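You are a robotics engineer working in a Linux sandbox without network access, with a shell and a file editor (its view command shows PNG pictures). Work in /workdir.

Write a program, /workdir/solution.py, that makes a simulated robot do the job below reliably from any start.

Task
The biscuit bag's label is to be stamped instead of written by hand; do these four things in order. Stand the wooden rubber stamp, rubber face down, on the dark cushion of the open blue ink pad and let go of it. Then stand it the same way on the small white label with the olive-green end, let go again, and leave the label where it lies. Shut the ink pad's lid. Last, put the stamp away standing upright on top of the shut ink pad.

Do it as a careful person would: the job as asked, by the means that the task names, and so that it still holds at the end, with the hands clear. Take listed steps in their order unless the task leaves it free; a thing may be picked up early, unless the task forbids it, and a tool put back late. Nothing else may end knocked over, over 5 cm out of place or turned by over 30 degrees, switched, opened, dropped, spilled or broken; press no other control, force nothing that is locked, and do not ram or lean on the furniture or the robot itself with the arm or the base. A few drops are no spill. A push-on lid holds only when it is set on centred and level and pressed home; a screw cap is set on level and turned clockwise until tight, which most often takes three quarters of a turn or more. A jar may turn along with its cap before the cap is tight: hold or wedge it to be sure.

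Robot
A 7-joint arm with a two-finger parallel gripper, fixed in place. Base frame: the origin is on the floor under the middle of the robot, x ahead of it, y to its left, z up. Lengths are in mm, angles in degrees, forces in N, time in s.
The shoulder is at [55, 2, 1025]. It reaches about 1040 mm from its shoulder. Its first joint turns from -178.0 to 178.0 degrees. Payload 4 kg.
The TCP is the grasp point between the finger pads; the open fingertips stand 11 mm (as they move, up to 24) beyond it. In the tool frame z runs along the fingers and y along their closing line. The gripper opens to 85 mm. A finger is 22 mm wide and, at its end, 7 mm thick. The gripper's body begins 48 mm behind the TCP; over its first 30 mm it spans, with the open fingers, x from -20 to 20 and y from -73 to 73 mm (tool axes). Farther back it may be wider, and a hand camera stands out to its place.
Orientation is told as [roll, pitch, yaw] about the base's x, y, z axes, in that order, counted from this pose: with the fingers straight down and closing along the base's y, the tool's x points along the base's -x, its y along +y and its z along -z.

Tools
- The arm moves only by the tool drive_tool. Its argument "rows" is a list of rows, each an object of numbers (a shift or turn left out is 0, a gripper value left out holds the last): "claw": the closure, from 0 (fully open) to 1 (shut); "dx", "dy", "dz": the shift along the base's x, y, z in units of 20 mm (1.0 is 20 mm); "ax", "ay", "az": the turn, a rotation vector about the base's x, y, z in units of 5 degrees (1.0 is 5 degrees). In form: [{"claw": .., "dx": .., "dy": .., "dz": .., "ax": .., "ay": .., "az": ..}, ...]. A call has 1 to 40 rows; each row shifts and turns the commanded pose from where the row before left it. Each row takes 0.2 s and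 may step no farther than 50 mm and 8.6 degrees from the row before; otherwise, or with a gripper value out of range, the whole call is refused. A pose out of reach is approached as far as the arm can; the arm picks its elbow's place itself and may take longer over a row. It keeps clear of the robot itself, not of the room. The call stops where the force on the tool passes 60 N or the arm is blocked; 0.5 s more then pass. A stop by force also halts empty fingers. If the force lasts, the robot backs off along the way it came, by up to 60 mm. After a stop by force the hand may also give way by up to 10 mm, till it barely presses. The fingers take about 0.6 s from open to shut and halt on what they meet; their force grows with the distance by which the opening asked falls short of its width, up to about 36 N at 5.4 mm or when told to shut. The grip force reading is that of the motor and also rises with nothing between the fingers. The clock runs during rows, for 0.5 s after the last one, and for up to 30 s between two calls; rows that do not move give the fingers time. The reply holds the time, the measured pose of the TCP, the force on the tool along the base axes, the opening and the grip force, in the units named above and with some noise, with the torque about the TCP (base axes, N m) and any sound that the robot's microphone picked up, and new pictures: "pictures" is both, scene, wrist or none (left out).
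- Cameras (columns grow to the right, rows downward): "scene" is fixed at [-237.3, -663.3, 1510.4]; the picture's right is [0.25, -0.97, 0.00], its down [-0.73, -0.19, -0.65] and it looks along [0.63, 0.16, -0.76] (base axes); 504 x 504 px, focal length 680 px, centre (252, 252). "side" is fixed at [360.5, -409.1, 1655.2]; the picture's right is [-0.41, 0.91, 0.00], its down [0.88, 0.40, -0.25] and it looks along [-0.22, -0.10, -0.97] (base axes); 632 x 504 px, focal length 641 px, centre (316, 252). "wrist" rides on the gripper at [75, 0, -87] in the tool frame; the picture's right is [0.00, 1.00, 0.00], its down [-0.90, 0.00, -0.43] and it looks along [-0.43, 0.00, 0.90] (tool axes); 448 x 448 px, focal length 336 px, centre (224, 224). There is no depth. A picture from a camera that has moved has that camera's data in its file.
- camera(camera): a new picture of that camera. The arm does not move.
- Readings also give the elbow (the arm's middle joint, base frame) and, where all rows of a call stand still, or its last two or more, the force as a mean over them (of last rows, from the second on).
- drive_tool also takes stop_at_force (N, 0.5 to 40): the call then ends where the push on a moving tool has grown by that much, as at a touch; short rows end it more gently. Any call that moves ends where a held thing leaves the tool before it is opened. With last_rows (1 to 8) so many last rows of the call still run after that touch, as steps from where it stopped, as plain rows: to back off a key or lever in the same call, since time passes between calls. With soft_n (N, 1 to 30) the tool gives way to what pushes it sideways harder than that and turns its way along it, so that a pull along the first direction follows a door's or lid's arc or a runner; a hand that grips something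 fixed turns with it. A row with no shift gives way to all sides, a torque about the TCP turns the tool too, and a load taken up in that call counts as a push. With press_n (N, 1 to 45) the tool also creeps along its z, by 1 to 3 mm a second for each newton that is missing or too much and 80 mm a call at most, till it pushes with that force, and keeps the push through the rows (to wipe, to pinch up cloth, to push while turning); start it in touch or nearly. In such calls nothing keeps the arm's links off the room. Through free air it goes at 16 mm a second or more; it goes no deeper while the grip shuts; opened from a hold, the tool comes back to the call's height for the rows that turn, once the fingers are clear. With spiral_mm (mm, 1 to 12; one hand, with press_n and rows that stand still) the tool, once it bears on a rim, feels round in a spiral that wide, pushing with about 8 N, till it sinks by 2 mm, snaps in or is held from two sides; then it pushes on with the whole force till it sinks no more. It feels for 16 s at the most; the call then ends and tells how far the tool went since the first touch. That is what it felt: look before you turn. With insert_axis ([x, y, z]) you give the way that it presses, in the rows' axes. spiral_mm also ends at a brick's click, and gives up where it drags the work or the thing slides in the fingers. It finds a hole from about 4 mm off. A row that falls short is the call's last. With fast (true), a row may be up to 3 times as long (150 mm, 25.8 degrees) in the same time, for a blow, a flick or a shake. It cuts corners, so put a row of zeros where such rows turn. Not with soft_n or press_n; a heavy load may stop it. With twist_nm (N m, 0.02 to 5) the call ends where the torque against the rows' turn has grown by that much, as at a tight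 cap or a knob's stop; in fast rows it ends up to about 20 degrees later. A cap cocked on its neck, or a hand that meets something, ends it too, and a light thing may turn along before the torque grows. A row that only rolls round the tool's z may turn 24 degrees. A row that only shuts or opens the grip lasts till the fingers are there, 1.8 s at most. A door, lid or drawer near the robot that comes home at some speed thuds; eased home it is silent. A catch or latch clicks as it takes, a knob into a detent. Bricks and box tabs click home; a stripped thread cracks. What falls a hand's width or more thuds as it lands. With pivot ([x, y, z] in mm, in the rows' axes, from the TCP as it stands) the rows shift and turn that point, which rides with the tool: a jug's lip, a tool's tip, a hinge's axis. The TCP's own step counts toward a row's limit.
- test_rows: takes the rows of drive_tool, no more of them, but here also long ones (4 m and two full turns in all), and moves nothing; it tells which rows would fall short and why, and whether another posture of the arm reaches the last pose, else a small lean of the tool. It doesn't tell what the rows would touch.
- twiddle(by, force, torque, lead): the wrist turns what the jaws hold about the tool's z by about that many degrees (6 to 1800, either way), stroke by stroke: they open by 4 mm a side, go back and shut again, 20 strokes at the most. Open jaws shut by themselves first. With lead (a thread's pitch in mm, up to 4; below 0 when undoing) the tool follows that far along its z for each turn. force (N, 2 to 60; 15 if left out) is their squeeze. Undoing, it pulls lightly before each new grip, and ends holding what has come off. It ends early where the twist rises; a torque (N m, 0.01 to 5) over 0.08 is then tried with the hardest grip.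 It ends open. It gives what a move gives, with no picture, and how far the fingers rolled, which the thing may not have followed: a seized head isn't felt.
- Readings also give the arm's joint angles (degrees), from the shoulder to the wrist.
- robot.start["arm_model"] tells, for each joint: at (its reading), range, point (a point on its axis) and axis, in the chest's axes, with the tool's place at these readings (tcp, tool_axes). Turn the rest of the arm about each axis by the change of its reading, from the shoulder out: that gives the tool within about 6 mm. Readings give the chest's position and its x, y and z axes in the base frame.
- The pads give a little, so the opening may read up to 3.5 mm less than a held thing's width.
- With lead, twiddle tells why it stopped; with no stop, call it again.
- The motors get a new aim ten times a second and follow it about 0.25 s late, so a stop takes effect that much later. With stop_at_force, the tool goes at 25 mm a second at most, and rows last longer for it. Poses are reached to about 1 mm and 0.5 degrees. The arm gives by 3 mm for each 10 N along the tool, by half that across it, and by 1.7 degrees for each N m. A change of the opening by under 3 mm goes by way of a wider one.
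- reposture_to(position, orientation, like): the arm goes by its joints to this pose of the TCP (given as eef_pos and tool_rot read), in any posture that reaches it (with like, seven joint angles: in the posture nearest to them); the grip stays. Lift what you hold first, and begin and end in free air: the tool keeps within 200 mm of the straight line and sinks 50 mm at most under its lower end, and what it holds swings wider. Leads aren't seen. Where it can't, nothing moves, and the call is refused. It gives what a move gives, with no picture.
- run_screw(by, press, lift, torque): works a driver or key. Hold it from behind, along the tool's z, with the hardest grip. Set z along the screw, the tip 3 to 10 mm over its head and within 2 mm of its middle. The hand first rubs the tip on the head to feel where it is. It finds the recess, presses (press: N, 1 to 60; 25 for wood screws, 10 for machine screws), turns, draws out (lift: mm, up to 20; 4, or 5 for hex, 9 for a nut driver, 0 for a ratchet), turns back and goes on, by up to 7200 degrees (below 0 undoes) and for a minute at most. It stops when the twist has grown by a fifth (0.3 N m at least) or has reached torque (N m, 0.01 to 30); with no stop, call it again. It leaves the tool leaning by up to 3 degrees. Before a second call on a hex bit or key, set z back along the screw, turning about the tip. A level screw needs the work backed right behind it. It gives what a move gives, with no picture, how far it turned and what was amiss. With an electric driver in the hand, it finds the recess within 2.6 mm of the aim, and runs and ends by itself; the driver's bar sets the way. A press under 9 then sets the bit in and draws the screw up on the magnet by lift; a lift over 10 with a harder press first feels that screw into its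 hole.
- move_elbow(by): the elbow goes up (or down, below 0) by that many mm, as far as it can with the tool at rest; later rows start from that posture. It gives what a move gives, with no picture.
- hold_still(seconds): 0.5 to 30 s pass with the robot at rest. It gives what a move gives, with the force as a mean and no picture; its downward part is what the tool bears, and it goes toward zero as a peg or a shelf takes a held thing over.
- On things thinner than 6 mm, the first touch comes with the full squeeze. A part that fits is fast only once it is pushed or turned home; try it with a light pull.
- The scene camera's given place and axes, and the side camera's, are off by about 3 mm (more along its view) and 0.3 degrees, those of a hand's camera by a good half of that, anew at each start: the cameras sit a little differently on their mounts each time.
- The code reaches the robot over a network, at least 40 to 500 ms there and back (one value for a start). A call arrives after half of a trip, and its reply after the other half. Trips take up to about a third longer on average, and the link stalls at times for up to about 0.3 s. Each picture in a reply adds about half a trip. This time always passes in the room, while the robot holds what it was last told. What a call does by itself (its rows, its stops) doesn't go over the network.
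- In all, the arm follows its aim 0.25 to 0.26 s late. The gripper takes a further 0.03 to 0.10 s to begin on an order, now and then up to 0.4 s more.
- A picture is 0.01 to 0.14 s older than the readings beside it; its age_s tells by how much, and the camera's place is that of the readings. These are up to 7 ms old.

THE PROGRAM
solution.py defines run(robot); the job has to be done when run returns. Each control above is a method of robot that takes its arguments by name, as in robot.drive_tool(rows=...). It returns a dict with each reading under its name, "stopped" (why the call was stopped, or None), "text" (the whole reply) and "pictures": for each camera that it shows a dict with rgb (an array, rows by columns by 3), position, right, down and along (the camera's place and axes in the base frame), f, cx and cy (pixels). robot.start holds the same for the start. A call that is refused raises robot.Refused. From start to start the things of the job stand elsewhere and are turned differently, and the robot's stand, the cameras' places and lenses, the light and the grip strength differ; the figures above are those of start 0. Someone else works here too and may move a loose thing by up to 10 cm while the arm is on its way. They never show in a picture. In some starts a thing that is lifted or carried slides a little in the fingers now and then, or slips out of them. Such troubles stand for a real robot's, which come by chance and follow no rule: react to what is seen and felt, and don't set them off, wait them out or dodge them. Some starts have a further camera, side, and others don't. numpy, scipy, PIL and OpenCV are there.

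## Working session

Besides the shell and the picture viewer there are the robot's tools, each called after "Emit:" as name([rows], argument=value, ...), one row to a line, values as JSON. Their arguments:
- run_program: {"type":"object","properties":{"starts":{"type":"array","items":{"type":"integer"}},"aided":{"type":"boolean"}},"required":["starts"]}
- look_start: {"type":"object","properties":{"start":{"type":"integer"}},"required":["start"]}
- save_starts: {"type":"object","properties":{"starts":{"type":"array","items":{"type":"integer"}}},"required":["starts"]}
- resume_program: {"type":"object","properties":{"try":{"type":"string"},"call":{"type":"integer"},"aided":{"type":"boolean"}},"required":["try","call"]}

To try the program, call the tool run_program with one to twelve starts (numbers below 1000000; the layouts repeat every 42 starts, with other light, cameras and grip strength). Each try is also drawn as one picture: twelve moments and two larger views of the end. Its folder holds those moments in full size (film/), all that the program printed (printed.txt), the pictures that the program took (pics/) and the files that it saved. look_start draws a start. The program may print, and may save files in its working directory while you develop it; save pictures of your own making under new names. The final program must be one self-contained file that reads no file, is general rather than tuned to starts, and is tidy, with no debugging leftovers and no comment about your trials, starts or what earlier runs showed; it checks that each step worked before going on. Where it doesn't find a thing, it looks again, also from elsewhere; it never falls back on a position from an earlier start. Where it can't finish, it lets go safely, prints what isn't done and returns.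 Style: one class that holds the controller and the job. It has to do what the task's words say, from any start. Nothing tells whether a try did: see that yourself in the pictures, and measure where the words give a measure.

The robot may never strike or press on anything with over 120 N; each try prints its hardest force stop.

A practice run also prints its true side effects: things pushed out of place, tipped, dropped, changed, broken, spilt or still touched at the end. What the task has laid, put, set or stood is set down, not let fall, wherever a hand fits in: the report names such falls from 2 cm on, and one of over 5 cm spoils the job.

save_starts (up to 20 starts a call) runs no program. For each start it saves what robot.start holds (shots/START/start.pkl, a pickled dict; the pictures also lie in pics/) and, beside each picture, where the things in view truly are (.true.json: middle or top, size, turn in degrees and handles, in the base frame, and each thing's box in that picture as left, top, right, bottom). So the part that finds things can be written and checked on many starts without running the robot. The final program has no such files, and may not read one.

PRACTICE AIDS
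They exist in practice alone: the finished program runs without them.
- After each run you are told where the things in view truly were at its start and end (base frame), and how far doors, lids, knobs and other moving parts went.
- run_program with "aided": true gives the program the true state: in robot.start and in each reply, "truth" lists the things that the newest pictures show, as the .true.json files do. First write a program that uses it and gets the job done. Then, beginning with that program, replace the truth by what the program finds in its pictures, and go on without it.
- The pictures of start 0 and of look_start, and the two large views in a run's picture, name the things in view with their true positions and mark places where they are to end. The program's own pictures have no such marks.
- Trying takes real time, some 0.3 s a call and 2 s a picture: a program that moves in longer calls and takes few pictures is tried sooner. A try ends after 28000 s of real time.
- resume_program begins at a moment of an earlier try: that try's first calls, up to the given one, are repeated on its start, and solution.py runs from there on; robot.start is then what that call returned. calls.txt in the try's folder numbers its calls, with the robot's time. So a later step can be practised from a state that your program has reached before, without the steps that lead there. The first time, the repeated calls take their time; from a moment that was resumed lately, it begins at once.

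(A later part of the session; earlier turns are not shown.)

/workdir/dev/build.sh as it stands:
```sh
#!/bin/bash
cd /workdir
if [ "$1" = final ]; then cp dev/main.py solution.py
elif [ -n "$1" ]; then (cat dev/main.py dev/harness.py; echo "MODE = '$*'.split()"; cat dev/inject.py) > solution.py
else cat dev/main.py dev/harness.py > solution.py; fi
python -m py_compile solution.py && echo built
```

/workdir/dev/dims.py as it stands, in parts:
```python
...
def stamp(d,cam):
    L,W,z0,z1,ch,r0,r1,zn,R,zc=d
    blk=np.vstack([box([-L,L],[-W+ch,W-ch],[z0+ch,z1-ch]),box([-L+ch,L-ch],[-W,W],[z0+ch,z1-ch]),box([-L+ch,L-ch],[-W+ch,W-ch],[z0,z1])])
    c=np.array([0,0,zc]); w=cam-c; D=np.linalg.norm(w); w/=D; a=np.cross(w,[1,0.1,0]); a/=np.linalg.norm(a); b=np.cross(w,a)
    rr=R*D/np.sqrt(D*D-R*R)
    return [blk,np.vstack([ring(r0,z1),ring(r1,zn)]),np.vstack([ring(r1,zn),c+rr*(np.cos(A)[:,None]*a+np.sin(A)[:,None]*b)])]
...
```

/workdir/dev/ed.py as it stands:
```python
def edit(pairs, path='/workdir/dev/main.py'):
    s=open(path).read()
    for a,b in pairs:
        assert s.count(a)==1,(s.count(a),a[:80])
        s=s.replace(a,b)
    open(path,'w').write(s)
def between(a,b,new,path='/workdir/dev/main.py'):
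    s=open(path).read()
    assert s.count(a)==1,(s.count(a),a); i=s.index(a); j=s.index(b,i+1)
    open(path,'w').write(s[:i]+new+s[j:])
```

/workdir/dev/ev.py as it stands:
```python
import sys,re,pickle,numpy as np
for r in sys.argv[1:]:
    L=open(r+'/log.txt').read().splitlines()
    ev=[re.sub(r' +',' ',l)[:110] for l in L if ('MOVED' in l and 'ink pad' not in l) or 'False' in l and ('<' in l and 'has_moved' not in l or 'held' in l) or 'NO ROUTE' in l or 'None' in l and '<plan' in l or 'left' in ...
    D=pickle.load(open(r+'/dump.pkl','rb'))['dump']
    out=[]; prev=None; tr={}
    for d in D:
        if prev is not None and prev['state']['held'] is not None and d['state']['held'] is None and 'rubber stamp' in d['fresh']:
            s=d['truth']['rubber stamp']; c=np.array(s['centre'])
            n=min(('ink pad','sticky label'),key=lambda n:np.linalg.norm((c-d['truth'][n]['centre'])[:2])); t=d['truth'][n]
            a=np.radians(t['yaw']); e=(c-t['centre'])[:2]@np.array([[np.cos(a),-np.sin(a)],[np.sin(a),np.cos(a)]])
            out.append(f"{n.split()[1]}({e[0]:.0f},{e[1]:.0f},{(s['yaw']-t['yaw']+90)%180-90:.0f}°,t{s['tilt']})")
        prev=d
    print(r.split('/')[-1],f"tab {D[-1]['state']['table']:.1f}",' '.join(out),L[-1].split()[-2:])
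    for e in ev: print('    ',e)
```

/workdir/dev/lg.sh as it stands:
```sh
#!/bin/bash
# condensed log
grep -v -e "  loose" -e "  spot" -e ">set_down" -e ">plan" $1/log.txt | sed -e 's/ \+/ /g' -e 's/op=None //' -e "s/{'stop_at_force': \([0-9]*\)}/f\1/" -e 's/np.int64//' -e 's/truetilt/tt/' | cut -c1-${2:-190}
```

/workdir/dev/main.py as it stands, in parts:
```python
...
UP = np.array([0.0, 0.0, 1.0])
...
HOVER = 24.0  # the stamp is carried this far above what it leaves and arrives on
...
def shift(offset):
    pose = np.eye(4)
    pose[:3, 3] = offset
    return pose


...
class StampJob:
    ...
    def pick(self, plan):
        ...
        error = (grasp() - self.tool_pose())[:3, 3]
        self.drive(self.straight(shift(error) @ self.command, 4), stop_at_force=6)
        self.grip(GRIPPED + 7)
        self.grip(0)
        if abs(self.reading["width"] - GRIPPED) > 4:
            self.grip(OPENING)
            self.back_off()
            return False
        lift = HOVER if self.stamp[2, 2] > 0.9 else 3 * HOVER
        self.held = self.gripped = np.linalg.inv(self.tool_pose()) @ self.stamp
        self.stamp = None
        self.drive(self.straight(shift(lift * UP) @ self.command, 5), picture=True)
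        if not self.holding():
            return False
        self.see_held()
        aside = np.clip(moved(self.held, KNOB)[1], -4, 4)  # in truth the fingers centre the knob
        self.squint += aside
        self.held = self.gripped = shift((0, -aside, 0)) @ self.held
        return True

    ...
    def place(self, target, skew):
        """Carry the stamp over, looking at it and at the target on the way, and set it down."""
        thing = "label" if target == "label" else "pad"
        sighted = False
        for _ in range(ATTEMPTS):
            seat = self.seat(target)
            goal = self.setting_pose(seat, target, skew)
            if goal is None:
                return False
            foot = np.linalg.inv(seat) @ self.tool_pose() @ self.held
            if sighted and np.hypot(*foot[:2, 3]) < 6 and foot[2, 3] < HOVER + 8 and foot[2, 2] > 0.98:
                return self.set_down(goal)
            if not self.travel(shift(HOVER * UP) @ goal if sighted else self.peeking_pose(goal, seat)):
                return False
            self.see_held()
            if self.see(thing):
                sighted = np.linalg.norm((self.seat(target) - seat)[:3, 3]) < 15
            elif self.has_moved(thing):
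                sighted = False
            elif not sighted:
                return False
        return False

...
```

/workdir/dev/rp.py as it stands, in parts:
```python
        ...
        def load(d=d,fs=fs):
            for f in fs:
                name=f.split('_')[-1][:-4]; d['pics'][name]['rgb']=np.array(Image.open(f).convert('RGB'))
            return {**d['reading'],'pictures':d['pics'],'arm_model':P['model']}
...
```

```bash
cd /workdir; for s in 8 10 11; do echo == $s; dev/lg.sh runs/012_start$s 140 | sed -n '/inject/,/<transfer False/p' | sed -n '6,$p' | cut -c1-135; done
```

```text
== 8
 40.8 p8 drive n=8 -> [ 67.6 -507.4 823.8] z[ 0. -0.01 -1. ] roll 89 off 1.8/0.3 w=0.0 g=21.5 F=[-0.2, 0.6, -0.9] j=[-91, 41, -3, 92, 3
 42.8 p8 drive n=6 -> [ 67.9 -507.2 892.9] z[ 0. -0.01 -1. ] roll 89 off 1.6/0.3 w=0.0 g=21.7 F=[-0.9, 0.6, -0.3] j=[-91, 35, -3, 87, 2
 42.8 p8 >find stamp
 47.8 p10 drive n=10 op=85.0 -> [ 9.4 -505.6 915. ] z[ 0.38 -0.14 -0.91] roll 89 off 1.8/0.4 w=85.1 g=0.0 F=[0.4, 1.0, 0.0] j=[-117, 34
 47.8 p10 see stamp True [ 70.9 -510.5 758.3] yaw 158.9 tilt 87.2 ERR [-0. -1.2 -5.8] -0.1 tt 89 
 47.8 p10 >transfer cushion
 47.8 p10 <plan_raising {'attitude': array([-0.26, -0.43, -0.87]), 'depth': 13, 'skew': 0} 1.5s
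 47.8 p10 >pick
 56.1 p11 drive n=22 op=58.0 -> [ 109.5 -422.6 826.5] z[-0.26 -0.43 -0.87] roll -56 off 3.0/0.2 w=58.5 g=0.1 F=[-0.1, 0.6, -0.1] j=[-34
 56.1 p11 see stamp True [ 67.7 -512.3 762.6] yaw 158.5 tilt 91.1 ERR [-3.1 -3. -4.2] -0.5 tt 89 
 59.7 p12 drive n=11 f6 -> [ 91.1 -449.6 773.6] z[-0.26 -0.43 -0.87] roll -51 off 2.4/0.2 w=57.8 g=0.1 F=[0.3, -0.9, -0.7] j=[-48, 43, 
 59.7 p12 see stamp True [ 68.3 -511.2 763.4] yaw 158.5 tilt 91.9 ERR [-2.4 -1.9 -3.9] -0.5 tt 89 
 61.2 p12 drive n=1 f6 -> [ 95.1 -449.1 772.8] z[-0.26 -0.43 -0.87] roll -52 off 1.6/0.2 w=57.8 g=0.1 F=[-0.3, -0.3, 0.3] j=[-47, 43, 3
 62.8 p12 drive n=2 op=38.0 -> [ 93.7 -448.5 775. ] z[-0.26 -0.43 -0.87] roll -52 off 4.2/0.1 w=38.6 g=0.9 F=[-2.0, 1.8, 5.1] j=[-46, 4
 64.5 p12 drive n=2 op=0 -> [ 93.9 -448.9 775.9] z[-0.26 -0.43 -0.86] roll -52 off 1.0/0.4 w=31.0 g=27.3 F=[-1.4, 1.1, 7.6] j=[-46, 43,
 68.3 p13 drive n=15 -> [ 95. -449.2 844.5] z[-0.26 -0.43 -0.87] roll -52 off 2.9/0.1 w=31.0 g=27.5 F=[0.0, 0.2, -1.6] j=[-38, 34, 45, 
 68.3 p13 held True [ 69.3 -512.1 831.9] yaw 159.8 tilt 92.2 ERR [-2.3 -1.5 -3.6] -0.2 tt 89 knob [-1.2 1.1 16.6]
 68.3 p13 <pick True 1.6s
 68.3 p13 >put_down
 79.6 p14 drive n=43 -> [ 110.3 -450. 847.6] z[-0.84 0.14 -0.52] roll 35 off 10.5/6.5 w=0.1 g=20.3 F=[0.3, 1.0, -0.5] j=[-51, 60, 14, 7
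 81.8 p15 drive n=6 -> [ 161. -458.5 879. ] z[-0.84 0.14 -0.52] roll 31 off 0.4/0.1 w=0.1 g=20.3 F=[0.2, 0.0, 0.2] j=[-48, 61, 13, 67, 
 81.8 p15 >find stamp
 89.2 p17 drive n=21 op=85.0 -> [ 72.7 -407.5 913.1] z[ 0.2 -0.35 -0.91] roll 39 off 2.4/0.1 w=85.3 g=0.1 F=[1.0, 0.7, -0.3] j=[-105, 1
 89.2 p17 see stamp True [ 109.8 -457.1 745.7] yaw 76.2 tilt 0.5 ERR [-0.1 -1.4 -4.3] 0.2 tt 0 
 89.2 p17 >find pad
 93.0 p19 drive n=9 op=85.0 -> [ 212.3 -371.7 912.4] z[ 0.31 -0.26 -0.91] roll 38 off 2.6/0.2 w=85.3 g=0.0 F=[0.0, -0.1, 0.3] j=[-90, 1
 93.0 p19 see pad True [ 251.4 -403.6 745.6] yaw 1.9 tilt 0.0 ERR [ 0.4 -0.6 -4.4] -0.1 tt 0 lid 116
 93.0 p19 <transfer False 8.4s
== 10
 39.9 p8 drive n=6 -> [ 397.9 -364.4 899.1] z[-0. 0. -1.] roll 77 off 0.8/0.1 w=0.1 g=27.7 F=[0.6, 0.2, 0.6] j=[-74, 42, -46, 88, 32, 6
 39.9 p8 >find stamp
 44.8 p10 drive n=10 op=85.0 -> [ 331.4 -367.1 918.7] z[ 0.4 0.07 -0.91] roll 79 off 1.2/0.3 w=85.1 g=0.0 F=[0.3, -0.3, -0.8] j=[-107, 
 44.8 p10 see stamp True [ 426.4 -375.1 751.8] yaw 68.1 tilt 0.3 ERR [ 2.5 -0.9 1.8] 0.1 tt 0 
 44.8 p10 >transfer cushion
 44.8 p10 <plan_transfer {'attitude': array([ 0., 0., -1.]), 'depth': 1, 'skew': (0)} 1.8s
 44.8 p10 >pick
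 49.6 p11 drive n=9 op=58.0 -> [ 426.1 -374.8 872.9] z[ 0. 0. -1.] roll 45 off 1.0/0.1 w=58.1 g=0.0 F=[0.3, -0.3, -0.9] j=[-66, 44, -36
 49.6 p11 see stamp True [ 425.3 -374.5 751.7] yaw 67.0 tilt 0.6 ERR [ 1.3 -0.9 1.7] -1.0 tt 0 
 53.1 p12 drive n=11 f6 -> [ 424.4 -373.6 812. ] z[ 0. 0. -1.] roll 45 off 2.4/0.1 w=58.1 g=0.1 F=[-0.5, -0.3, -0.1] j=[-65, 48, -33, 8
 53.1 p12 see stamp True [ 424.6 -374.1 751.9] yaw 65.0 tilt 0.9 ERR [ 0.5 -0.7 1.9] -3.0 tt 0 
 54.4 p12 drive n=1 f6 -> [ 424.7 -374.8 814.6] z[ 0. 0. -1.] roll 45 off 2.1/0.1 w=58.1 g=0.1 F=[0.0, 0.1, 0.0] j=[-65, 48, -33, 88, 3
 55.8 p12 drive n=2 op=38.0 -> [ 424.9 -375.3 814.7] z[ 0. 0. -1.] roll 45 off 1.6/0.1 w=38.1 g=0.2 F=[0.4, -0.3, -0.4] j=[-65, 48, -33
 57.1 p12 drive n=2 op=0 -> [ 424.9 -375.4 814.8] z[ 0. -0. -1.] roll 45 off 1.5/0.1 w=31.3 g=34.6 F=[-0.7, -0.3, 0.0] j=[-65, 48, -33,
 58.9 p13 drive n=5 -> [ 424.3 -375.1 838.5] z[ 0. 0. -1.] roll 46 off 2.1/0.1 w=31.3 g=34.8 F=[0.6, 0.7, 0.9] j=[-65, 46, -34, 86, 29,
 58.9 p13 held True [ 423.2 -374.7 776.3] yaw 67.6 tilt 1.7 ERR [ 1.1 -0.3 2.3] -0.4 tt 0 knob [0.4 0.6 1.2]
 58.9 p13 <pick True 0.9s
 58.9 p13 >place cushion 0
 63.8 p15 drive n=24 -> [ 530. -268. 851.6] z[ 0.01 -0.01 -1. ] roll 28 off 141.0/1.4 w=0.1 g=26.6 F=[0.4, 1.0, 1.7] j=[-48, 46, -33, 8
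 63.8 p15 <place False 1.5s
 65.8 p16 drive n=5 -> [ 529. -268.4 910.8] z[ 0.01 -0.01 -1. ] roll 28 off 1.3/0.0 w=0.1 g=26.8 F=[-1.5, -0.6, -0.6] j=[-48, 42, -34, 
 65.8 p16 >find stamp
 70.0 p18 drive n=8 op=85.0 -> [ 480.8 -260.6 919.4] z[ 0.4 -0.07 -0.91] roll 28 off 0.3/0.3 w=85.1 g=0.1 F=[-0.4, -0.4, 0.2] j=[-68, 2
 70.0 p18 see stamp True [ 532.2 -269.1 751.8] yaw 64.9 tilt 0.9 ERR [ 1.7 -0.5 1.8] -0.1 tt 0 
 70.0 p18 >find pad
 73.9 p20 drive n=10 op=85.0 -> [ 603.7 -118.8 919.3] z[ 0.4 0.07 -0.91] roll 27 off 1.4/0.3 w=85.1 g=0.1 F=[0.3, -0.6, -0.2] j=[-45, 3
 73.9 p20 see pad True [ 661. -107.7 751.8] yaw 66.0 tilt 0.0 ERR [2. 0.3 1.8] -0.0 tt 0 lid 116
 73.9 p20 <transfer False 7.1s
== 11
 41.0 p8 drive n=8 -> [ 46. -438.2 830.2] z[-0. -0. -1.] roll 91 off 1.8/0.2 w=0.0 g=22.5 F=[-0.2, 0.0, -0.6] j=[-87, 33, 7, 106, -6, 4
 43.1 p8 drive n=6 -> [ 45.1 -439.3 900.1] z[-0. -0. -1.] roll 91 off 1.2/0.2 w=0.0 g=22.7 F=[-0.4, -0.2, 0.5] j=[-87, 27, 8, 101, -4, 
 43.1 p8 >find stamp
 47.8 p10 drive n=11 op=85.0 -> [ -13.6 -423.7 922.1] z[ 0.35 -0.2 -0.91] roll 86 off 1.7/0.1 w=85.0 g=0.2 F=[-0.1, -0.6, -0.4] j=[-113
 47.8 p10 see stamp True [ 37.3 -445.6 765.1] yaw 114.0 tilt 87.7 ERR [-1.1 -2.8 0.6] -0.0 tt 89 
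 47.8 p10 >transfer cushion
 47.8 p10 <plan_raising {'attitude': array([-0.46, -0.2 , -0.87]), 'depth': 13, 'skew': 0} 2.1s
 47.8 p10 >pick
 57.1 p11 drive n=22 op=58.0 -> [ 127.3 -405.8 831.2] z[-0.46 -0.2 -0.87] roll -98 off 1.1/0.1 w=57.8 g=0.1 F=[0.3, 0.3, 1.0] j=[-21, 4
 57.1 p11 see stamp True [ 37.4 -442. 768.8] yaw 113.9 tilt 91.1 ERR [-1. 0.7 2.1] -0.1 tt 89 
 61.0 p12 drive n=10 f6 -> [ 100.2 -413.8 779.1] z[-0.46 -0.2 -0.87] roll -94 off 1.5/0.1 w=57.8 g=0.0 F=[1.1, -1.1, -0.1] j=[-29, 52, 
 61.0 p12 see stamp True [ 38.1 -441.9 769.2] yaw 113.9 tilt 91.4 ERR [-0.2 0.9 2.3] -0.1 tt 89 
 62.5 p12 drive n=1 f6 -> [ 100.1 -415.1 779.4] z[-0.46 -0.2 -0.87] roll -94 off 1.5/0.1 w=57.8 g=0.0 F=[0.6, 0.5, -1.0] j=[-29, 52, 51
 63.9 p12 drive n=2 op=38.0 -> [ 100.1 -415. 779.4] z[-0.46 -0.2 -0.87] roll -94 off 1.6/0.1 w=37.9 g=0.0 F=[0.4, -0.2, 0.1] j=[-29, 52
 65.4 p12 drive n=2 op=0 -> [ 100.1 -415. 779.5] z[-0.46 -0.2 -0.87] roll -94 off 1.6/0.1 w=30.6 g=27.9 F=[0.1, -0.7, 0.2] j=[-29, 52, 
 69.2 p13 drive n=15 -> [ 100.4 -415.1 851.3] z[-0.46 -0.2 -0.87] roll -94 off 1.8/0.1 w=30.6 g=27.8 F=[0.2, -1.2, -0.3] j=[-23, 45, 60
 69.2 p13 held True [ 38.4 -442.4 840.8] yaw 114.3 tilt 91.9 ERR [-0.1 0.7 2.5] 0.3 tt 89 knob [-0.5 0.6 14.3]
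 69.2 p13 <pick True 1.9s
 69.2 p13 >put_down
 77.1 p14 drive n=27 -> [ 87. -436.2 844.2] z[ 0.88 0. -0.47] roll -61 off 1.6/0.3 w=30.5 g=27.4 F=[-0.3, -0.4, 0.0] j=[-107, 57, 20, 9
 77.1 p14 held True [ 104.8 -436.7 777.5] yaw 90.4 tilt 4.6 ERR [-1.2 0.8 1.3] 0.4 tt 7 knob [-0.9 0.3 14.3]
 79.5 p15 drive n=5 -> [ 88.7 -436.3 844.4] z[ 0.84 0. -0.54] roll -63 off 2.6/0.2 w=30.5 g=27.3 F=[0.4, 0.2, 0.1] j=[-105, 54, 21, 97,
 79.5 p15 held True [ 100.9 -436. 776.8] yaw 90.2 tilt 0.1 ERR [-2.1 -0.1 1.8] 0.2 tt 2 knob [-1.1 0.2 13.9]
 83.3 p15 drive n=17 f4 -> [ 88.7 -436. 819.3] z[ 0.84 0. -0.54] roll -63 off 18.0/0.4 w=30.5 g=27.7 F=[-0.5, -0.7, 1.1] j=[-105, 57, 2
 84.8 p15 drive n=2 op=58.0 -> [ 88.7 -436.1 819.3] z[ 0.84 0. -0.54] roll -63 off 0.1/0.1 w=58.0 g=0.0 F=[-0.1, -0.8, -0.6] j=[-105, 5
 86.6 p16 drive n=5 -> [ 36.7 -434.6 852.4] z[ 0.84 0. -0.54] roll -58 off 2.3/0.0 w=58.0 g=0.2 F=[-0.4, -1.0, -0.7] j=[-110, 55, 23, 9
 86.6 p16 <set_down True 0.1s
 86.6 p16 >find stamp
 94.5 p18 drive n=24 op=85.0 -> [ 126.1 -388.2 920.4] z[-0.2 -0.36 -0.91] roll -56 off 1.4/0.5 w=85.4 g=0.1 F=[0.2, -0.8, -0.2] j=[-27,
 94.5 p18 see stamp True [ 104.1 -436. 752. ] yaw 89.9 tilt 0.1 ERR [-0. -0. 2.] -0.1 tt 0 
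 94.5 p18 >find pad
 98.8 p20 drive n=13 op=85.0 -> [ 357.6 -502.3 921.1] z[-0.07 -0.4 -0.91] roll -51 off 1.3/0.2 w=85.4 g=0.0 F=[-0.2, -0.4, -0.1] j=[-32
 98.8 p20 see pad True [ 341.4 -550. 751.9] yaw -28.8 tilt 0.0 ERR [-0.6 -1. 1.9] 0.2 tt 0 lid 116
 98.8 p20 <transfer False 9.1s
```

```bash
cd /workdir/dev; python - <<'EOF'
from ed import *
edit([('''        lift = HOVER if self.stamp[2, 2] > 0.9 else 3 * HOVER
''',''),('shift(lift * UP)','shift(HOVER * UP)')])
EOF
./build.sh stamp pad1 label pad2 pad3 noside
```

```text
built
```

Emit:
run_program(starts=[12,13,14,15], aided=true)

```text
start 12: the program ran to its end; ended at 256 s after 76 calls; force stops 0; side effects: none; picture: runs/013_start12/film.png
truly, at the start (base frame, mm): rubber stamp middle [61.0, -486.0, 789.0], turned 79.0 degrees; ink pad middle [332.0, -374.0, 757.0], turned -113.0 degrees; sticky label middle [26.0, -741.0, 752.0], turned 50.0 degrees; ink pad lid middle [385.0, -396.0, 788.0], turned to 115.1 degrees (shut 0.0, open 180.0); backing paper middle [26.0, -741.0, 750.0], turned 50.0 degrees; pillow biscuit middle [-156.0, -805.0, 755.0], turned -114.0 degrees
truly, at the end (base frame, mm): rubber stamp middle [330.0, -375.0, 805.0], turned -113.0 degrees; ink pad middle [331.0, -374.0, 757.0], turned -113.0 degrees; sticky label middle [26.0, -741.0, 752.0], turned 50.0 degrees; ink pad lid middle [331.0, -374.0, 765.0], turned to -0.0 degrees (shut 0.0, open 180.0); blue marker pen middle [198.0, -716.0, 822.0], turned -102.0 degrees; kitchen scale tare button middle [624.0, -498.0, 769.0], slid to -0.0 (shut 0.0, open 2.0); mesh pen holder middle [160.0, -717.0, 796.0], turned -131.0 degrees; tongs middle [655.0, -265.0, 765.0], turned -129.0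 degrees
truly, parts that move: ink pad lid turns from 0 (shut) to 180 (open) degrees: 115.1 at the start, -0 to 115.3 on the way, -0 at the end; kitchen scale tare button slides from 0 (shut) to 2 (open) mm: -0 at the start, -0 to -0 on the way, -0 at the end
Done: find the ink pad, the label and the stamp.
Done: stand the stamp on the cushion.
Done: stand the stamp on the label.
Done: shut the lid.
Done: stand the stamp on the shut ink pad.

start 13: the program ran to its end; ended at 202 s after 62 calls; force stops 0; side effects: none; picture: runs/013_start13/film.png
truly, at the start (base frame, mm): rubber stamp middle [10.0, -544.0, 789.0], turned -78.0 degrees; ink pad middle [141.0, -507.0, 757.0], turned 6.0 degrees; sticky label middle [70.0, -733.0, 752.0], turned -112.0 degrees; ink pad lid middle [135.0, -450.0, 788.0], turned to 115.1 degrees (shut 0.0, open 180.0)
truly, at the end (base frame, mm): rubber stamp middle [142.0, -508.0, 805.0], turned -173.0 degrees; ink pad middle [141.0, -509.0, 757.0], turned 6.0 degrees; sticky label middle [70.0, -733.0, 752.0], turned -112.0 degrees; ink pad lid middle [141.0, -509.0, 765.0], turned to -0.0 degrees (shut 0.0, open 180.0); backing paper middle [70.0, -733.0, 750.0], turned -112.0 degrees; blue marker pen middle [62.0, -852.0, 822.0], turned -102.0 degrees; mesh pen holder middle [24.0, -853.0, 796.0], turned -131.0 degrees; blue marker cap middle [51.0, -863.0, 768.0], turned -102.0 degrees
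truly, parts that move: ink pad lid turns from 0 (shut) to 180 (open) degrees: 115.1 at the start, -0 to 115.2 on the way, -0 at the end; kitchen scale tare button slides from 0 (shut) to 2 (open) mm: -0 at the start, -0 to -0 on the way, -0 at the end
Done: find the ink pad, the label and the stamp.
Done: stand the stamp on the cushion.
Done: stand the stamp on the label.
Done: shut the lid.
Done: stand the stamp on the shut ink pad.

start 14: the program ran to its end; ended at 260 s after 77 calls; force stops 0; side effects: none; picture: runs/013_start14/film.png
truly, at the start (base frame, mm): rubber stamp middle [16.0, -489.0, 789.0], turned 169.0 degrees; ink pad middle [284.0, -442.0, 757.0], turned -125.0 degrees; sticky label middle [93.0, -691.0, 752.0], turned 57.0 degrees; ink pad lid middle [331.0, -475.0, 788.0], turned to 115.1 degrees (shut 0.0, open 180.0); tongs middle [584.0, -265.0, 765.0], turned -129.0 degrees; kitchen scale tare button middle [553.0, -498.0, 769.0], slid to -0.0 (shut 0.0, open 2.0); pillow biscuit middle [695.0, -312.0, 759.0], turned -20.0 degrees; pillow biscuit middle [713.0, -295.0, 759.0], turned -72.0 degrees; pillow biscuit middle [711.0, -330.0, 759.0], turned -52.0 degrees; pillow biscuit middle [729.0, -272.0, 759.0], turned -46.0 degrees; pillow biscuit middle [729.0, -309.0, 759.0], turned -10.0 degrees
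truly, at the end (base frame, mm): rubber stamp middle [285.0, -439.0, 805.0], turned -123.0 degrees; ink pad middle [283.0, -441.0, 757.0], turned -125.0 degrees; sticky label middle [102.0, -680.0, 752.0], turned 52.0 degrees; ink pad lid middle [283.0, -441.0, 765.0], turned to -0.0 degrees (shut 0.0, open 180.0); kitchen scale tare button middle [553.0, -498.0, 769.0], slid to -0.0 (shut 0.0, open 2.0); tongs middle [584.0, -265.0, 765.0], turned -129.0 degrees; kitchen scale middle [654.0, -513.0, 759.0], turned -131.0 degrees; backing paper middle [102.0, -680.0, 750.0], turned 52.0 degrees
truly, parts that move: ink pad lid turns from 0 (shut) to 180 (open) degrees: 115.1 at the start, -0 to 115.2 on the way, -0 at the end; kitchen scale tare button slides from 0 (shut) to 2 (open) mm: -0 at the start, -0 to -0 on the way, -0 at the end
Done: find the ink pad, the label and the stamp.
Done: stand the stamp on the cushion.
Done: stand the stamp on the label.
Done: shut the lid.
Done: stand the stamp on the shut ink pad.

start 15: the program ran to its end; ended at 239 s after 82 calls; force stops 0; side effects: none; picture: runs/013_start15/film.png
truly, at the start (base frame, mm): rubber stamp middle [18.0, -541.0, 789.0], turned 144.0 degrees; ink pad middle [243.0, -541.0, 757.0], turned 70.0 degrees; sticky label middle [68.0, -670.0, 752.0], turned 168.0 degrees; ink pad lid middle [189.0, -521.0, 788.0], turned to 115.1 degrees (shut 0.0, open 180.0); tongs middle [619.0, -300.0, 765.0], turned -129.0 degrees; kitchen scale tare button middle [588.0, -533.0, 769.0], slid to -0.0 (shut 0.0, open 2.0)
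truly, at the end (base frame, mm): rubber stamp middle [245.0, -542.0, 805.0], turned 62.0 degrees; ink pad middle [246.0, -543.0, 757.0], turned 70.0 degrees; sticky label middle [68.0, -671.0, 752.0], turned 168.0 degrees; ink pad lid middle [246.0, -543.0, 765.0], turned to -0.0 degrees (shut 0.0, open 180.0); blue marker pen middle [191.0, -723.0, 822.0], turned -102.0 degrees; mesh pen holder middle [153.0, -724.0, 796.0], turned -131.0 degrees; blue marker cap middle [180.0, -734.0, 768.0], turned -102.0 degrees; backing paper middle [68.0, -671.0, 750.0], turned 168.0 degrees
truly, parts that move: ink pad lid turns from 0 (shut) to 180 (open) degrees: 115.1 at the start, -0 to 115.2 on the way, -0 at the end; kitchen scale tare button slides from 0 (shut) to 2 (open) mm: -0 at the start, -0 to -0 on the way, -0 at the end
Done: find the ink pad, the label and the stamp.
Done: stand the stamp on the cushion.
Done: stand the stamp on the label.
Done: shut the lid.
Done: stand the stamp on the shut ink pad.
```

```bash
cd /workdir; python dev/ev.py runs/013_* | cut -c1-130; dev/lg.sh runs/013_start14 200 | sed -n '/inject label/,/>place lid/p' | grep -v "find\|push" | cut -c1-175
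```

```text
013_start12 tab 748.9 pad(1,2,11°,t0) pad(2,-1,11°,t0) label(-1,-1,0°,t4) pad(1,-1,0°,t0) ['cpu', '59']
      29.2 p7 >raise_elbow
      38.2 p8 <pick False 0.5s
      47.2 p12 <transfer False 4.3s
      96.0 p22 <place False 0.4s
      115.4 p28 <transfer False 8.4s
013_start13 tab 747.7 pad(1,2,10°,t0) label(-1,-1,0°,t4) pad(1,1,1°,t0) ['cpu', '44']
      27.2 p7 >raise_elbow
      36.9 p8 <pick False 0.5s
      46.3 p12 <transfer False 4.8s
013_start14 tab 751.2 pad(2,-1,-21°,t0) label(-11,-0,5°,t3) label(-15,1,5°,t1) pad(-3,0,2°,t0) ['cpu', '60']
      36.8 p8 <pick False 0.6s
      46.1 p12 <transfer False 4.9s
      67.5 p17 <has_moved True 0.5s
      120.8 p27 !!! MOVED sticky label [93.0, -691.0, 753.0] -> [100.0, -682.0, 752.0] 
      120.8 p27 !!! MOVED backing paper [93.0, -691.0, 752.0] -> [100.0, -682.0, 750.0] 
      193.0 p42 <place False 2.8s
      222.6 p48 <transfer False 11.5s
013_start15 tab 748.9 label(73,-119,-64°,t0) pad(-1,1,-2°,t0) label(0,0,2°,t4) pad(1,1,-8°,t0) ['cpu', '58']
      31.4 p9 >raise_elbow
      41.2 p10 <pick False 1.1s
      52.2 p14 <transfer False 6.1s
      73.0 p19 <place False 1.2s
      99.8 p27 <transfer False 11.5s
 99.0 p23 ### inject label
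 99.0 p23 fake label 43 66
 99.0 p23 >place label 0
 104.8 p24 drive n=18 -> [ 155.7 -588. 845.7] z[-0.42 -0.44 -0.79] roll 88 off 0.4/0.5 w=30.5 g=28.4 F=[-0.7, 0.4, -0.3] j=[-86, 51, -38, 92, 80, 65, 35] 
 104.8 p24 held True [ 154. -588.7 785.6] yaw 37.8 tilt 0.8 ERR [0.6 1.2 2.6] -1.2 tt 5 knob [-1.4 0.6 0. ]
 104.8 p24 see label True [ 92.9 -687.8 751.1] yaw 56.9 tilt 0.0 ERR [-0.1 3.2 1.1] -0.1 tt 0 
 109.0 p25 drive n=10 -> [ 168.4 -671.8 845.7] z[-0.25 -0.55 -0.8 ] roll 113 off 0.5/0.3 w=30.5 g=29.2 F=[0.6, 1.3, -0.9] j=[-91, 54, -39, 86, 86, 53, 55] 
 109.0 p25 held True [ 169. -670.9 787.1] yaw 57.0 tilt 1.5 ERR [0. 2.6 4.1] -0.0 tt 5 knob [-1.8 -0.2 -1.7]
 109.0 p25 see label True [ 92.4 -687.5 751.1] yaw 56.7 tilt 0.0 ERR [-0.6 3.5 1.1] -0.3 tt 0 
 112.8 p26 drive n=9 -> [ 93.1 -688.6 833.9] z[-0.27 -0.56 -0.78] roll 120 off 0.9/0.3 w=30.5 g=28.6 F=[0.4, 0.0, -0.1] j=[-98, 55, -38, 88, 91, 48, 56] 
 112.8 p26 held True [ 92.2 -688.3 775.9] yaw 56.6 tilt 1.2 ERR [1. 2.8 4.9] -0.4 tt 6 knob [-1.3 0.7 -2.7]
 112.8 p26 see label False 
 112.8 p26 >has_moved label
 112.8 p27 <has_moved False 0.6s
 120.8 p27 drive n=18 f4 -> [ 92.6 -688.6 817.5] z[-0.26 -0.57 -0.78] roll 120 off 26.4/0.8 w=29.8 g=29.0 F=[0.0, -0.8, 0.0] j=[-98, 56, -36, 88, 93, 47, 53] STOP in row 10: t
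 120.8 p27 !!! MOVED sticky label [93.0, -691.0, 753.0] -> [100.0, -682.0, 752.0] 
 120.8 p27 !!! MOVED backing paper [93.0, -691.0, 752.0] -> [100.0, -682.0, 750.0] 
 122.3 p27 drive n=2 op=58.0 -> [ 91.9 -688.2 817.6] z[-0.26 -0.57 -0.78] roll 121 off 0.8/0.0 w=57.8 g=0.1 F=[0.6, -0.1, -0.9] j=[-98, 56, -36, 89, 93, 47, 53] 
 124.5 p28 drive n=6 -> [ 107. -654.2 864.6] z[-0.26 -0.57 -0.78] roll 118 off 1.5/0.0 w=57.8 g=0.0 F=[-0.2, -0.2, 0.2] j=[-98, 49, -38, 94, 88, 49, 53] 
 124.5 p28 <set_down True 0.1s
 124.5 p28 <place True 8.1s
 124.5 p28 see stamp True [ 91.2 -689.8 751.4] yaw 56.5 tilt 1.1 ERR [-2.4 0.8 0.4] -0.5 tt 3 
 124.5 p28 see label False 
 124.5 p28 >has_moved label
 124.5 p29 <has_moved False 0.7s
 124.5 p29 <transfer True 12.5s
 131.7 p31 drive n=16 op=85.0 -> [ 231.3 -453.8 918.7] z[ 0.38 0.14 -0.91] roll 104 off 1.1/0.1 w=85.3 g=0.0 F=[-0.3, 0.4, 0.4] j=[-119, 53, -69, 88, 27, 65, 72] 
 131.7 p31 see pad True [ 284.2 -439.9 751.1] yaw -125.2 tilt 0.0 ERR [0.2 2.1 1.1] -0.2 tt 0 lid 116
 131.7 p31 ### inject pad2
 131.7 p31 fake pad 197 39
 140.1 p32 drive n=16 op=0 -> [ 351.4 -474.1 851.4] z[-0.3 -0.12 -0.95] roll 108 off 0.7/0.4 w=0.0 g=22.4 F=[-0.4, -0.5, -0.5] j=[-72, 58, -51, 71, 57, 84, 77] 
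 140.1 p32 see pad True [ 280.8 -440.4 751.1] yaw -125.0 tilt 0.0 ERR [-3.2 1.6 1.1] -0.0 tt 0 lid 116
 145.8 p34 drive n=16 op=85.0 -> [ 230.2 -458.3 919. ] z[ 0.39 0.14 -0.91] roll 104 off 1.2/0.4 w=85.3 g=0.0 F=[0.6, 0.1, 0.3] j=[-119, 54, -68, 86, 27, 66, 73] 
 145.8 p34 see pad True [ 284. -439.6 751.1] yaw -125.2 tilt 0.0 ERR [0. 2.4 1.1] -0.2 tt 0 lid 116
 151.9 p35 drive n=12 op=0 -> [ 369.2 -500.3 854.6] z[-0.16 0.14 -0.98] roll 106 off 1.4/0.4 w=0.0 g=22.9 F=[0.0, 0.1, -1.2] j=[-74, 66, -53, 50, 46, 93, 85] 
 151.9 p35 see pad True [ 281.6 -439.4 751.1] yaw -125.1 tilt 0.0 ERR [-2.4 2.6 1.1] -0.1 tt 0 lid 116
 151.9 p35 !!! MOVED ink pad lid [331.0, -475.0, 788.0] -> [283.0, -441.0, 765.0] -0.0
 161.5 p35 drive n=39 f8 -> [ 271.6 -431.1 790.3] z[-0.16 0.14 -0.98] roll 110 off 6.2/0.4 w=0.0 g=23.5 F=[-0.3, -0.2, 1.5] j=[-89, 61, -54, 84, 49, 74, 75] STOP in row 39: th
 162.8 p35 drive n=2 -> [ 271.6 -431. 805.1] z[-0.15 0.14 -0.98] roll 110 off 0.2/0.1 w=0.0 g=23.4 F=[0.3, -0.6, 0.6] j=[-89, 59, -54, 84, 48, 75, 75] 
 164.8 p35 drive n=5 -> [ 280.9 -439.3 864.2] z[-0.15 0.14 -0.98] roll 110 off 0.2/0.1 w=0.0 g=23.2 F=[0.5, 0.8, 0.6] j=[-88, 55, -56, 78, 44, 82, 79] 
 169.7 p37 drive n=12 op=85.0 -> [ 228.8 -450.6 917.9] z[ 0.38 0.14 -0.91] roll 104 off 1.5/0.3 w=85.1 g=0.1 F=[0.4, 0.4, 0.1] j=[-119, 52, -67, 88, 26, 64, 74] 
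 169.7 p37 see pad True [ 282.4 -438.9 751.2] yaw -125.3 tilt 0.0 ERR [-0.6 2.1 1.2] -0.3 tt 0 lid 1
 169.7 p37 >transfer lid
 169.7 p37 <plan_transfer {'attitude': array([-0.38, -0.32, -0.87]), 'depth': 1, 'skew': (180)} 1.5s
 169.7 p37 >pick
 175.6 p38 drive n=14 op=58.0 -> [ 112.7 -670.6 865.1] z[-0.38 -0.32 -0.87] roll 113 off 1.0/0.2 w=58.5 g=0.1 F=[0.6, 0.0, 0.5] j=[-92, 57, -41, 69, 70, 70, 78] 
 175.6 p38 see stamp True [ 90.8 -689.3 751.4] yaw 57.2 tilt 1.7 ERR [-2.9 0.8 0.4] 0.2 tt 3 
 179.3 p39 drive n=11 f6 -> [ 89.4 -690.5 812.7] z[-0.38 -0.32 -0.87] roll 116 off 0.9/0.2 w=58.5 g=0.0 F=[-0.6, -0.5, 0.6] j=[-93, 62, -38, 67, 72, 65, 78] 
 179.3 p39 see stamp True [ 91.6 -688.9 751.8] yaw 57.1 tilt 1.8 ERR [-2.1 1.2 0.7] 0.1 tt 3 
 180.9 p39 drive n=1 f6 -> [ 90.4 -689.5 814.1] z[-0.38 -0.32 -0.87] roll 116 off 1.2/0.2 w=58.5 g=0.1 F=[-0.1, 0.4, -0.5] j=[-93, 63, -39, 67, 73, 66, 77] 
 182.4 p39 drive n=2 op=38.0 -> [ 90.5 -689.5 814.3] z[-0.38 -0.32 -0.87] roll 116 off 1.1/0.2 w=38.4 g=0.0 F=[-0.5, -0.1, 0.1] j=[-93, 63, -39, 67, 73, 66, 77] 
 184.0 p39 drive n=2 op=0 -> [ 90.5 -689.5 814.3] z[-0.38 -0.32 -0.87] roll 116 off 1.1/0.2 w=30.7 g=29.2 F=[-0.7, 0.4, 1.0] j=[-93, 63, -39, 67, 73, 66, 77] 
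 185.9 p40 drive n=5 -> [ 90.2 -689.8 837.3] z[-0.38 -0.32 -0.87] roll 116 off 1.6/0.2 w=30.7 g=28.9 F=[-0.9, -0.2, -0.4] j=[-93, 61, -40, 67, 71, 67, 80] 
 185.9 p40 held True [ 92.7 -687.9 775.9] yaw 56.3 tilt 4.8 ERR [-1.4 1. 0.8] -0.7 tt 3 knob [-1.2 -1.6 1.3]
 185.9 p40 <pick True 1.3s
 185.9 p40 ### inject pad3
 185.9 p40 fake pad 274 65
 185.9 p40 >place lid 180
```

```bash
cd /workdir; python - <<'EOF'
import pickle
D=pickle.load(open('runs/013_start14/dump.pkl','rb'))['dump']
for n,d in enumerate(D):
    if 'sticky label' in d['fresh'] or 'backing paper' in d['fresh']:
        t=d['truth']; print(n+1,d['reading']['clock'],list(d['pics']),[ (t[k]['centre'],t[k]['yaw'],t[k].get('tilt'),t[k].get('size')) for k in('sticky label','backing paper') if k in d['fresh']])
EOF
grep -n "" runs/013_start14/calls.txt | sed -n 33,42p | cut -c1-200; ls runs/013_start14/pics/*.png | sed -n 24,34p; ls runs/013_start14/film
```

```text
1 0.0 ['scene', 'wrist'] [([93.0, -691.0, 752.0], 57.0, 0, [45.0, 17.0, 3.0])]
2 4.7 ['wrist'] [([93.0, -691.0, 752.0], 57.0, 0, [45.0, 17.0, 3.0]), ([93.0, -691.0, 750.0], 57.0, 0, [47.0, 19.0, 0.0])]
3 10.5 ['wrist'] [([93.0, -691.0, 752.0], 57.0, 0, [45.0, 17.0, 3.0]), ([93.0, -691.0, 750.0], 57.0, 0, [47.0, 19.0, 0.0])]
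4 14.4 ['wrist'] [([93.0, -691.0, 752.0], 57.0, 0, [45.0, 17.0, 3.0]), ([93.0, -691.0, 750.0], 57.0, 0, [47.0, 19.0, 0.0])]
5 19.5 ['wrist'] [([93.0, -691.0, 752.0], 57.0, 0, [45.0, 17.0, 3.0]), ([93.0, -691.0, 750.0], 57.0, 0, [47.0, 19.0, 0.0])]
6 23.3 ['wrist'] [([93.0, -691.0, 752.0], 57.0, 0, [45.0, 17.0, 3.0]), ([93.0, -691.0, 750.0], 57.0, 0, [47.0, 19.0, 0.0])]
7 29.9 ['wrist'] [([93.0, -691.0, 752.0], 57.0, 0, [45.0, 17.0, 3.0]), ([93.0, -691.0, 750.0], 57.0, 0, [47.0, 19.0, 0.0])]
8 36.8 ['wrist'] [([93.0, -691.0, 752.0], 57.0, 0, [45.0, 17.0, 3.0]), ([93.0, -691.0, 750.0], 57.0, 0, [47.0, 19.0, 0.0])]
9 36.8 ['scene'] [([93.0, -691.0, 752.0], 57.0, 0, [45.0, 17.0, 3.0]), ([93.0, -691.0, 750.0], 57.0, 0, [47.0, 19.0, 0.0])]
10 41.4 ['wrist'] [([93.0, -691.0, 752.0], 57.0, 0, [45.0, 17.0, 3.0]), ([93.0, -691.0, 750.0], 57.0, 0, [47.0, 19.0, 0.0])]
11 41.4 ['scene'] [([93.0, -691.0, 752.0], 57.0, 0, [45.0, 17.0, 3.0]), ([93.0, -691.0, 750.0], 57.0, 0, [47.0, 19.0, 0.0])]
12 46.1 ['wrist'] [([93.0, -691.0, 752.0], 57.0, 0, [45.0, 17.0, 3.0]), ([93.0, -691.0, 750.0], 57.0, 0, [47.0, 19.0, 0.0])]
13 52.0 ['wrist'] [([93.0, -691.0, 752.0], 57.0, 0, [45.0, 17.0, 3.0]), ([93.0, -691.0, 750.0], 57.0, 0, [47.0, 19.0, 0.0])]
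14 55.7 ['wrist'] [([93.0, -691.0, 752.0], 57.0, 0, [45.0, 17.0, 3.0]), ([93.0, -691.0, 750.0], 57.0, 0, [47.0, 19.0, 0.0])]
15 62.6 ['wrist'] [([93.0, -691.0, 752.0], 57.0, 0, [45.0, 17.0, 3.0]), ([93.0, -691.0, 750.0], 57.0, 0, [47.0, 19.0, 0.0])]
16 67.5 ['wrist'] [([93.0, -691.0, 752.0], 57.0, 0, [45.0, 17.0, 3.0]), ([93.0, -691.0, 750.0], 57.0, 0, [47.0, 19.0, 0.0])]
17 67.5 ['scene'] [([93.0, -691.0, 752.0], 57.0, 0, [45.0, 17.0, 3.0]), ([93.0, -691.0, 750.0], 57.0, 0, [47.0, 19.0, 0.0])]
18 72.4 ['wrist'] [([93.0, -691.0, 752.0], 57.0, 0, [45.0, 17.0, 3.0]), ([93.0, -691.0, 750.0], 57.0, 0, [47.0, 19.0, 0.0])]
19 75.2 ['wrist'] [([93.0, -691.0, 752.0], 57.0, 0, [45.0, 17.0, 3.0]), ([93.0, -691.0, 750.0], 57.0, 0, [47.0, 19.0, 0.0])]
20 82.3 ['wrist'] [([93.0, -691.0, 752.0], 57.0, 0, [45.0, 17.0, 3.0]), ([93.0, -691.0, 750.0], 57.0, 0, [47.0, 19.0, 0.0])]
21 88.3 ['wrist'] [([93.0, -691.0, 752.0], 57.0, 0, [45.0, 17.0, 3.0]), ([93.0, -691.0, 750.0], 57.0, 0, [47.0, 19.0, 0.0])]
22 92.2 ['wrist'] [([93.0, -691.0, 752.0], 57.0, 0, [45.0, 17.0, 3.0]), ([93.0, -691.0, 750.0], 57.0, 0, [47.0, 19.0, 0.0])]
23 99.0 ['wrist'] [([93.0, -691.0, 752.0], 57.0, 0, [45.0, 17.0, 3.0]), ([93.0, -691.0, 750.0], 57.0, 0, [47.0, 19.0, 0.0])]
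24 104.8 ['wrist'] [([93.0, -691.0, 752.0], 57.0, 0, [45.0, 17.0, 3.0]), ([93.0, -691.0, 750.0], 57.0, 0, [47.0, 19.0, 0.0])]
25 109.0 ['wrist'] [([93.0, -691.0, 752.0], 57.0, 0, [45.0, 17.0, 3.0]), ([93.0, -691.0, 750.0], 57.0, 0, [47.0, 19.0, 0.0])]
26 112.8 ['wrist'] [([93.0, -691.0, 752.0], 57.0, 0, [45.0, 17.0, 3.0]), ([93.0, -691.0, 750.0], 57.0, 0, [47.0, 19.0, 0.0])]
27 112.8 ['scene'] [([93.0, -691.0, 752.0], 57.0, 0, [45.0, 17.0, 3.0]), ([93.0, -691.0, 750.0], 57.0, 0, [47.0, 19.0, 0.0])]
28 124.5 ['wrist'] [([100.0, -682.0, 752.0], 52.0, 0, [45.0, 17.0, 3.0]), ([100.0, -682.0, 750.0], 52.0, 0, [47.0, 19.0, 0.0])]
29 124.5 ['scene'] [([100.0, -682.0, 752.0], 52.0, 0, [45.0, 17.0, 3.0]), ([100.0, -682.0, 750.0], 52.0, 0, [47.0, 19.0, 0.0])]
30 124.5 ['scene'] [([100.0, -682.0, 752.0], 52.0, 0, [45.0, 17.0, 3.0]), ([100.0, -682.0, 750.0], 52.0, 0, [47.0, 19.0, 0.0])]
31 131.7 ['wrist'] [([100.0, -682.0, 752.0], 52.0, 0, [45.0, 17.0, 3.0]), ([100.0, -682.0, 750.0], 52.0, 0, [47.0, 19.0, 0.0])]
32 140.1 ['wrist'] [([100.0, -682.0, 752.0], 52.0, 0, [45.0, 17.0, 3.0]), ([100.0, -682.0, 750.0], 52.0, 0, [47.0, 19.0, 0.0])]
33 140.1 ['scene'] [([100.0, -682.0, 752.0], 52.0, 0, [45.0, 17.0, 3.0]), ([100.0, -682.0, 750.0], 52.0, 0, [47.0, 19.0, 0.0])]
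34 145.8 ['wrist'] [([100.0, -682.0, 752.0], 52.0, 0, [45.0, 17.0, 3.0]), ([100.0, -682.0, 750.0], 52.0, 0, [47.0, 19.0, 0.0])]
35 151.9 ['wrist'] [([100.0, -682.0, 752.0], 52.0, 0, [45.0, 17.0, 3.0]), ([100.0, -682.0, 750.0], 52.0, 0, [47.0, 19.0, 0.0])]
36 164.8 ['scene'] [([100.0, -682.0, 752.0], 52.0, 0, [45.0, 17.0, 3.0]), ([100.0, -682.0, 750.0], 52.0, 0, [47.0, 19.0, 0.0])]
37 169.7 ['wrist'] [([100.0, -682.0, 752.0], 52.0, 0, [45.0, 17.0, 3.0]), ([100.0, -682.0, 750.0], 52.0, 0, [47.0, 19.0, 0.0])]
38 175.6 ['wrist'] [([100.0, -682.0, 752.0], 52.0, 0, [45.0, 17.0, 3.0]), ([100.0, -682.0, 750.0], 52.0, 0, [47.0, 19.0, 0.0])]
39 179.3 ['wrist'] [([100.0, -682.0, 752.0], 52.0, 0, [45.0, 17.0, 3.0]), ([100.0, -682.0, 750.0], 52.0, 0, [47.0, 19.0, 0.0])]
40 185.9 ['wrist'] [([100.0, -682.0, 752.0], 52.0, 0, [45.0, 17.0, 3.0]), ([100.0, -682.0, 750.0], 52.0, 0, [47.0, 19.0, 0.0])]
41 193.0 ['wrist'] [([100.0, -682.0, 752.0], 52.0, 0, [45.0, 17.0, 3.0]), ([100.0, -682.0, 750.0], 52.0, 0, [47.0, 19.0, 0.0])]
42 193.0 ['scene'] [([100.0, -682.0, 752.0], 52.0, 0, [45.0, 17.0, 3.0]), ([100.0, -682.0, 750.0], 52.0, 0, [47.0, 19.0, 0.0])]
43 201.3 ['wrist'] [([100.0, -682.0, 752.0], 52.0, 0, [45.0, 17.0, 3.0]), ([100.0, -682.0, 750.0], 52.0, 0, [47.0, 19.0, 0.0])]
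44 208.9 ['wrist'] [([101.0, -680.0, 752.0], 52.0, 1, [45.0, 17.0, 3.0]), ([101.0, -680.0, 750.0], 52.0, 0, [47.0, 19.0, 0.0])]
45 208.9 ['scene'] [([101.0, -680.0, 752.0], 52.0, 1, [45.0, 17.0, 3.0]), ([101.0, -680.0, 750.0], 52.0, 0, [47.0, 19.0, 0.0])]
46 217.1 ['wrist'] [([101.0, -680.0, 752.0], 52.0, 1, [45.0, 17.0, 3.0]), ([101.0, -680.0, 750.0], 52.0, 0, [47.0, 19.0, 0.0])]
47 217.1 ['scene'] [([101.0, -680.0, 752.0], 52.0, 1, [45.0, 17.0, 3.0]), ([101.0, -680.0, 750.0], 52.0, 0, [47.0, 19.0, 0.0])]
48 222.6 ['wrist'] [([101.0, -680.0, 752.0], 52.0, 1, [45.0, 17.0, 3.0]), ([101.0, -680.0, 750.0], 52.0, 0, [47.0, 19.0, 0.0])]
49 229.8 ['wrist'] [([101.0, -680.0, 752.0], 52.0, 1, [45.0, 17.0, 3.0]), ([101.0, -680.0, 750.0], 52.0, 0, [47.0, 19.0, 0.0])]
50 233.6 ['wrist'] [([101.0, -680.0, 752.0], 52.0, 1, [45.0, 17.0, 3.0]), ([101.0, -680.0, 750.0], 52.0, 0, [47.0, 19.0, 0.0])]
51 240.2 ['wrist'] [([102.0, -680.0, 752.0], 52.0, 0, [45.0, 17.0, 3.0]), ([102.0, -680.0, 750.0], 52.0, 0, [47.0, 19.0, 0.0])]
52 247.9 ['wrist'] [([102.0, -680.0, 752.0], 52.0, 0, [45.0, 17.0, 3.0]), ([102.0, -680.0, 750.0], 52.0, 0, [47.0, 19.0, 0.0])]
53 251.1 ['wrist'] [([102.0, -680.0, 752.0], 52.0, 0, [45.0, 17.0, 3.0]), ([102.0, -680.0, 750.0], 52.0, 0, [47.0, 19.0, 0.0])]
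54 257.9 ['wrist'] [([102.0, -680.0, 752.0], 52.0, 0, [45.0, 17.0, 3.0]), ([102.0, -680.0, 750.0], 52.0, 0, [47.0, 19.0, 0.0])]
33:33 112.8 s drive_tool
34:34 116.9 s camera
35:35 120.8 s drive_tool
36:36 122.3 s drive_tool
37:37 124.5 s drive_tool
38:38 125.2 s camera
39:39 126.2 s camera
40:40 131.7 s drive_tool
41:41 140.1 s drive_tool
42:42 140.6 s camera
runs/013_start14/pics/036_wrist.png
runs/013_start14/pics/041_wrist.png
runs/013_start14/pics/042_wrist.png
runs/013_start14/pics/044_wrist.png
runs/013_start14/pics/045_wrist.png
runs/013_start14/pics/047_scene.png
runs/013_start14/pics/050_wrist.png
runs/013_start14/pics/052_scene.png
runs/013_start14/pics/053_scene.png
runs/013_start14/pics/054_wrist.png
runs/013_start14/pics/055_wrist.png
00_0s.png
01_30s.png
02_42s.png
03_68s.png
04_81s.png
05_105s.png
06_125s.png
07_141s.png
08_165s.png
09_194s.png
10_218s.png
11_260s.png
```

```bash
cd /workdir; python - <<'EOF'
import pickle,glob,numpy as np
for r in sorted(glob.glob('runs/01[013]*')):
    D=pickle.load(open(r+'/dump.pkl','rb'))['dump']; out=[]
    for d in D:
        s=d['state']
        if s['stamp'] is not None and s['label'] is not None and np.linalg.norm((s['stamp']-s['label'])[:2,3])<10:
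            out.append(np.degrees(s['label'][:3,:3].T@s['stamp'][:3,2])[:2])
    if out: print(r[5:],np.round(np.median(out,0),1),end=' | ')
EOF
```

```text
010_start100 [-4.4  0.4] | 010_start101 [-4.4  1.1] | 010_start102 [-3.7  0.6] | 010_start103 [-4.  -0.7] | 010_start104 [-3.4 -1. ] | 010_start107 [-3.8 -0.7] | 010_start108 [-3.2 -1.8] | 010_start110 [0.  1.5] | 010_start111 [-4.9 -1. ] | 010_start112 [-2.7  1. ] | 011_start0 [-4.3  1. ] | 011_start111 [-4.1 -1.4] | 011_start2 [-3.1 -1. ] | 011_start3 [-4.3  1.1] | 011_start5 [-4.  -0.8] | 011_start7 [-3.7 -0.4] | 013_start12 [-4.   0.9] | 013_start13 [-3.9 -1. ] | 013_start14 [-1.   0.4] | 013_start15 [-4.1 -0.4] | 
```

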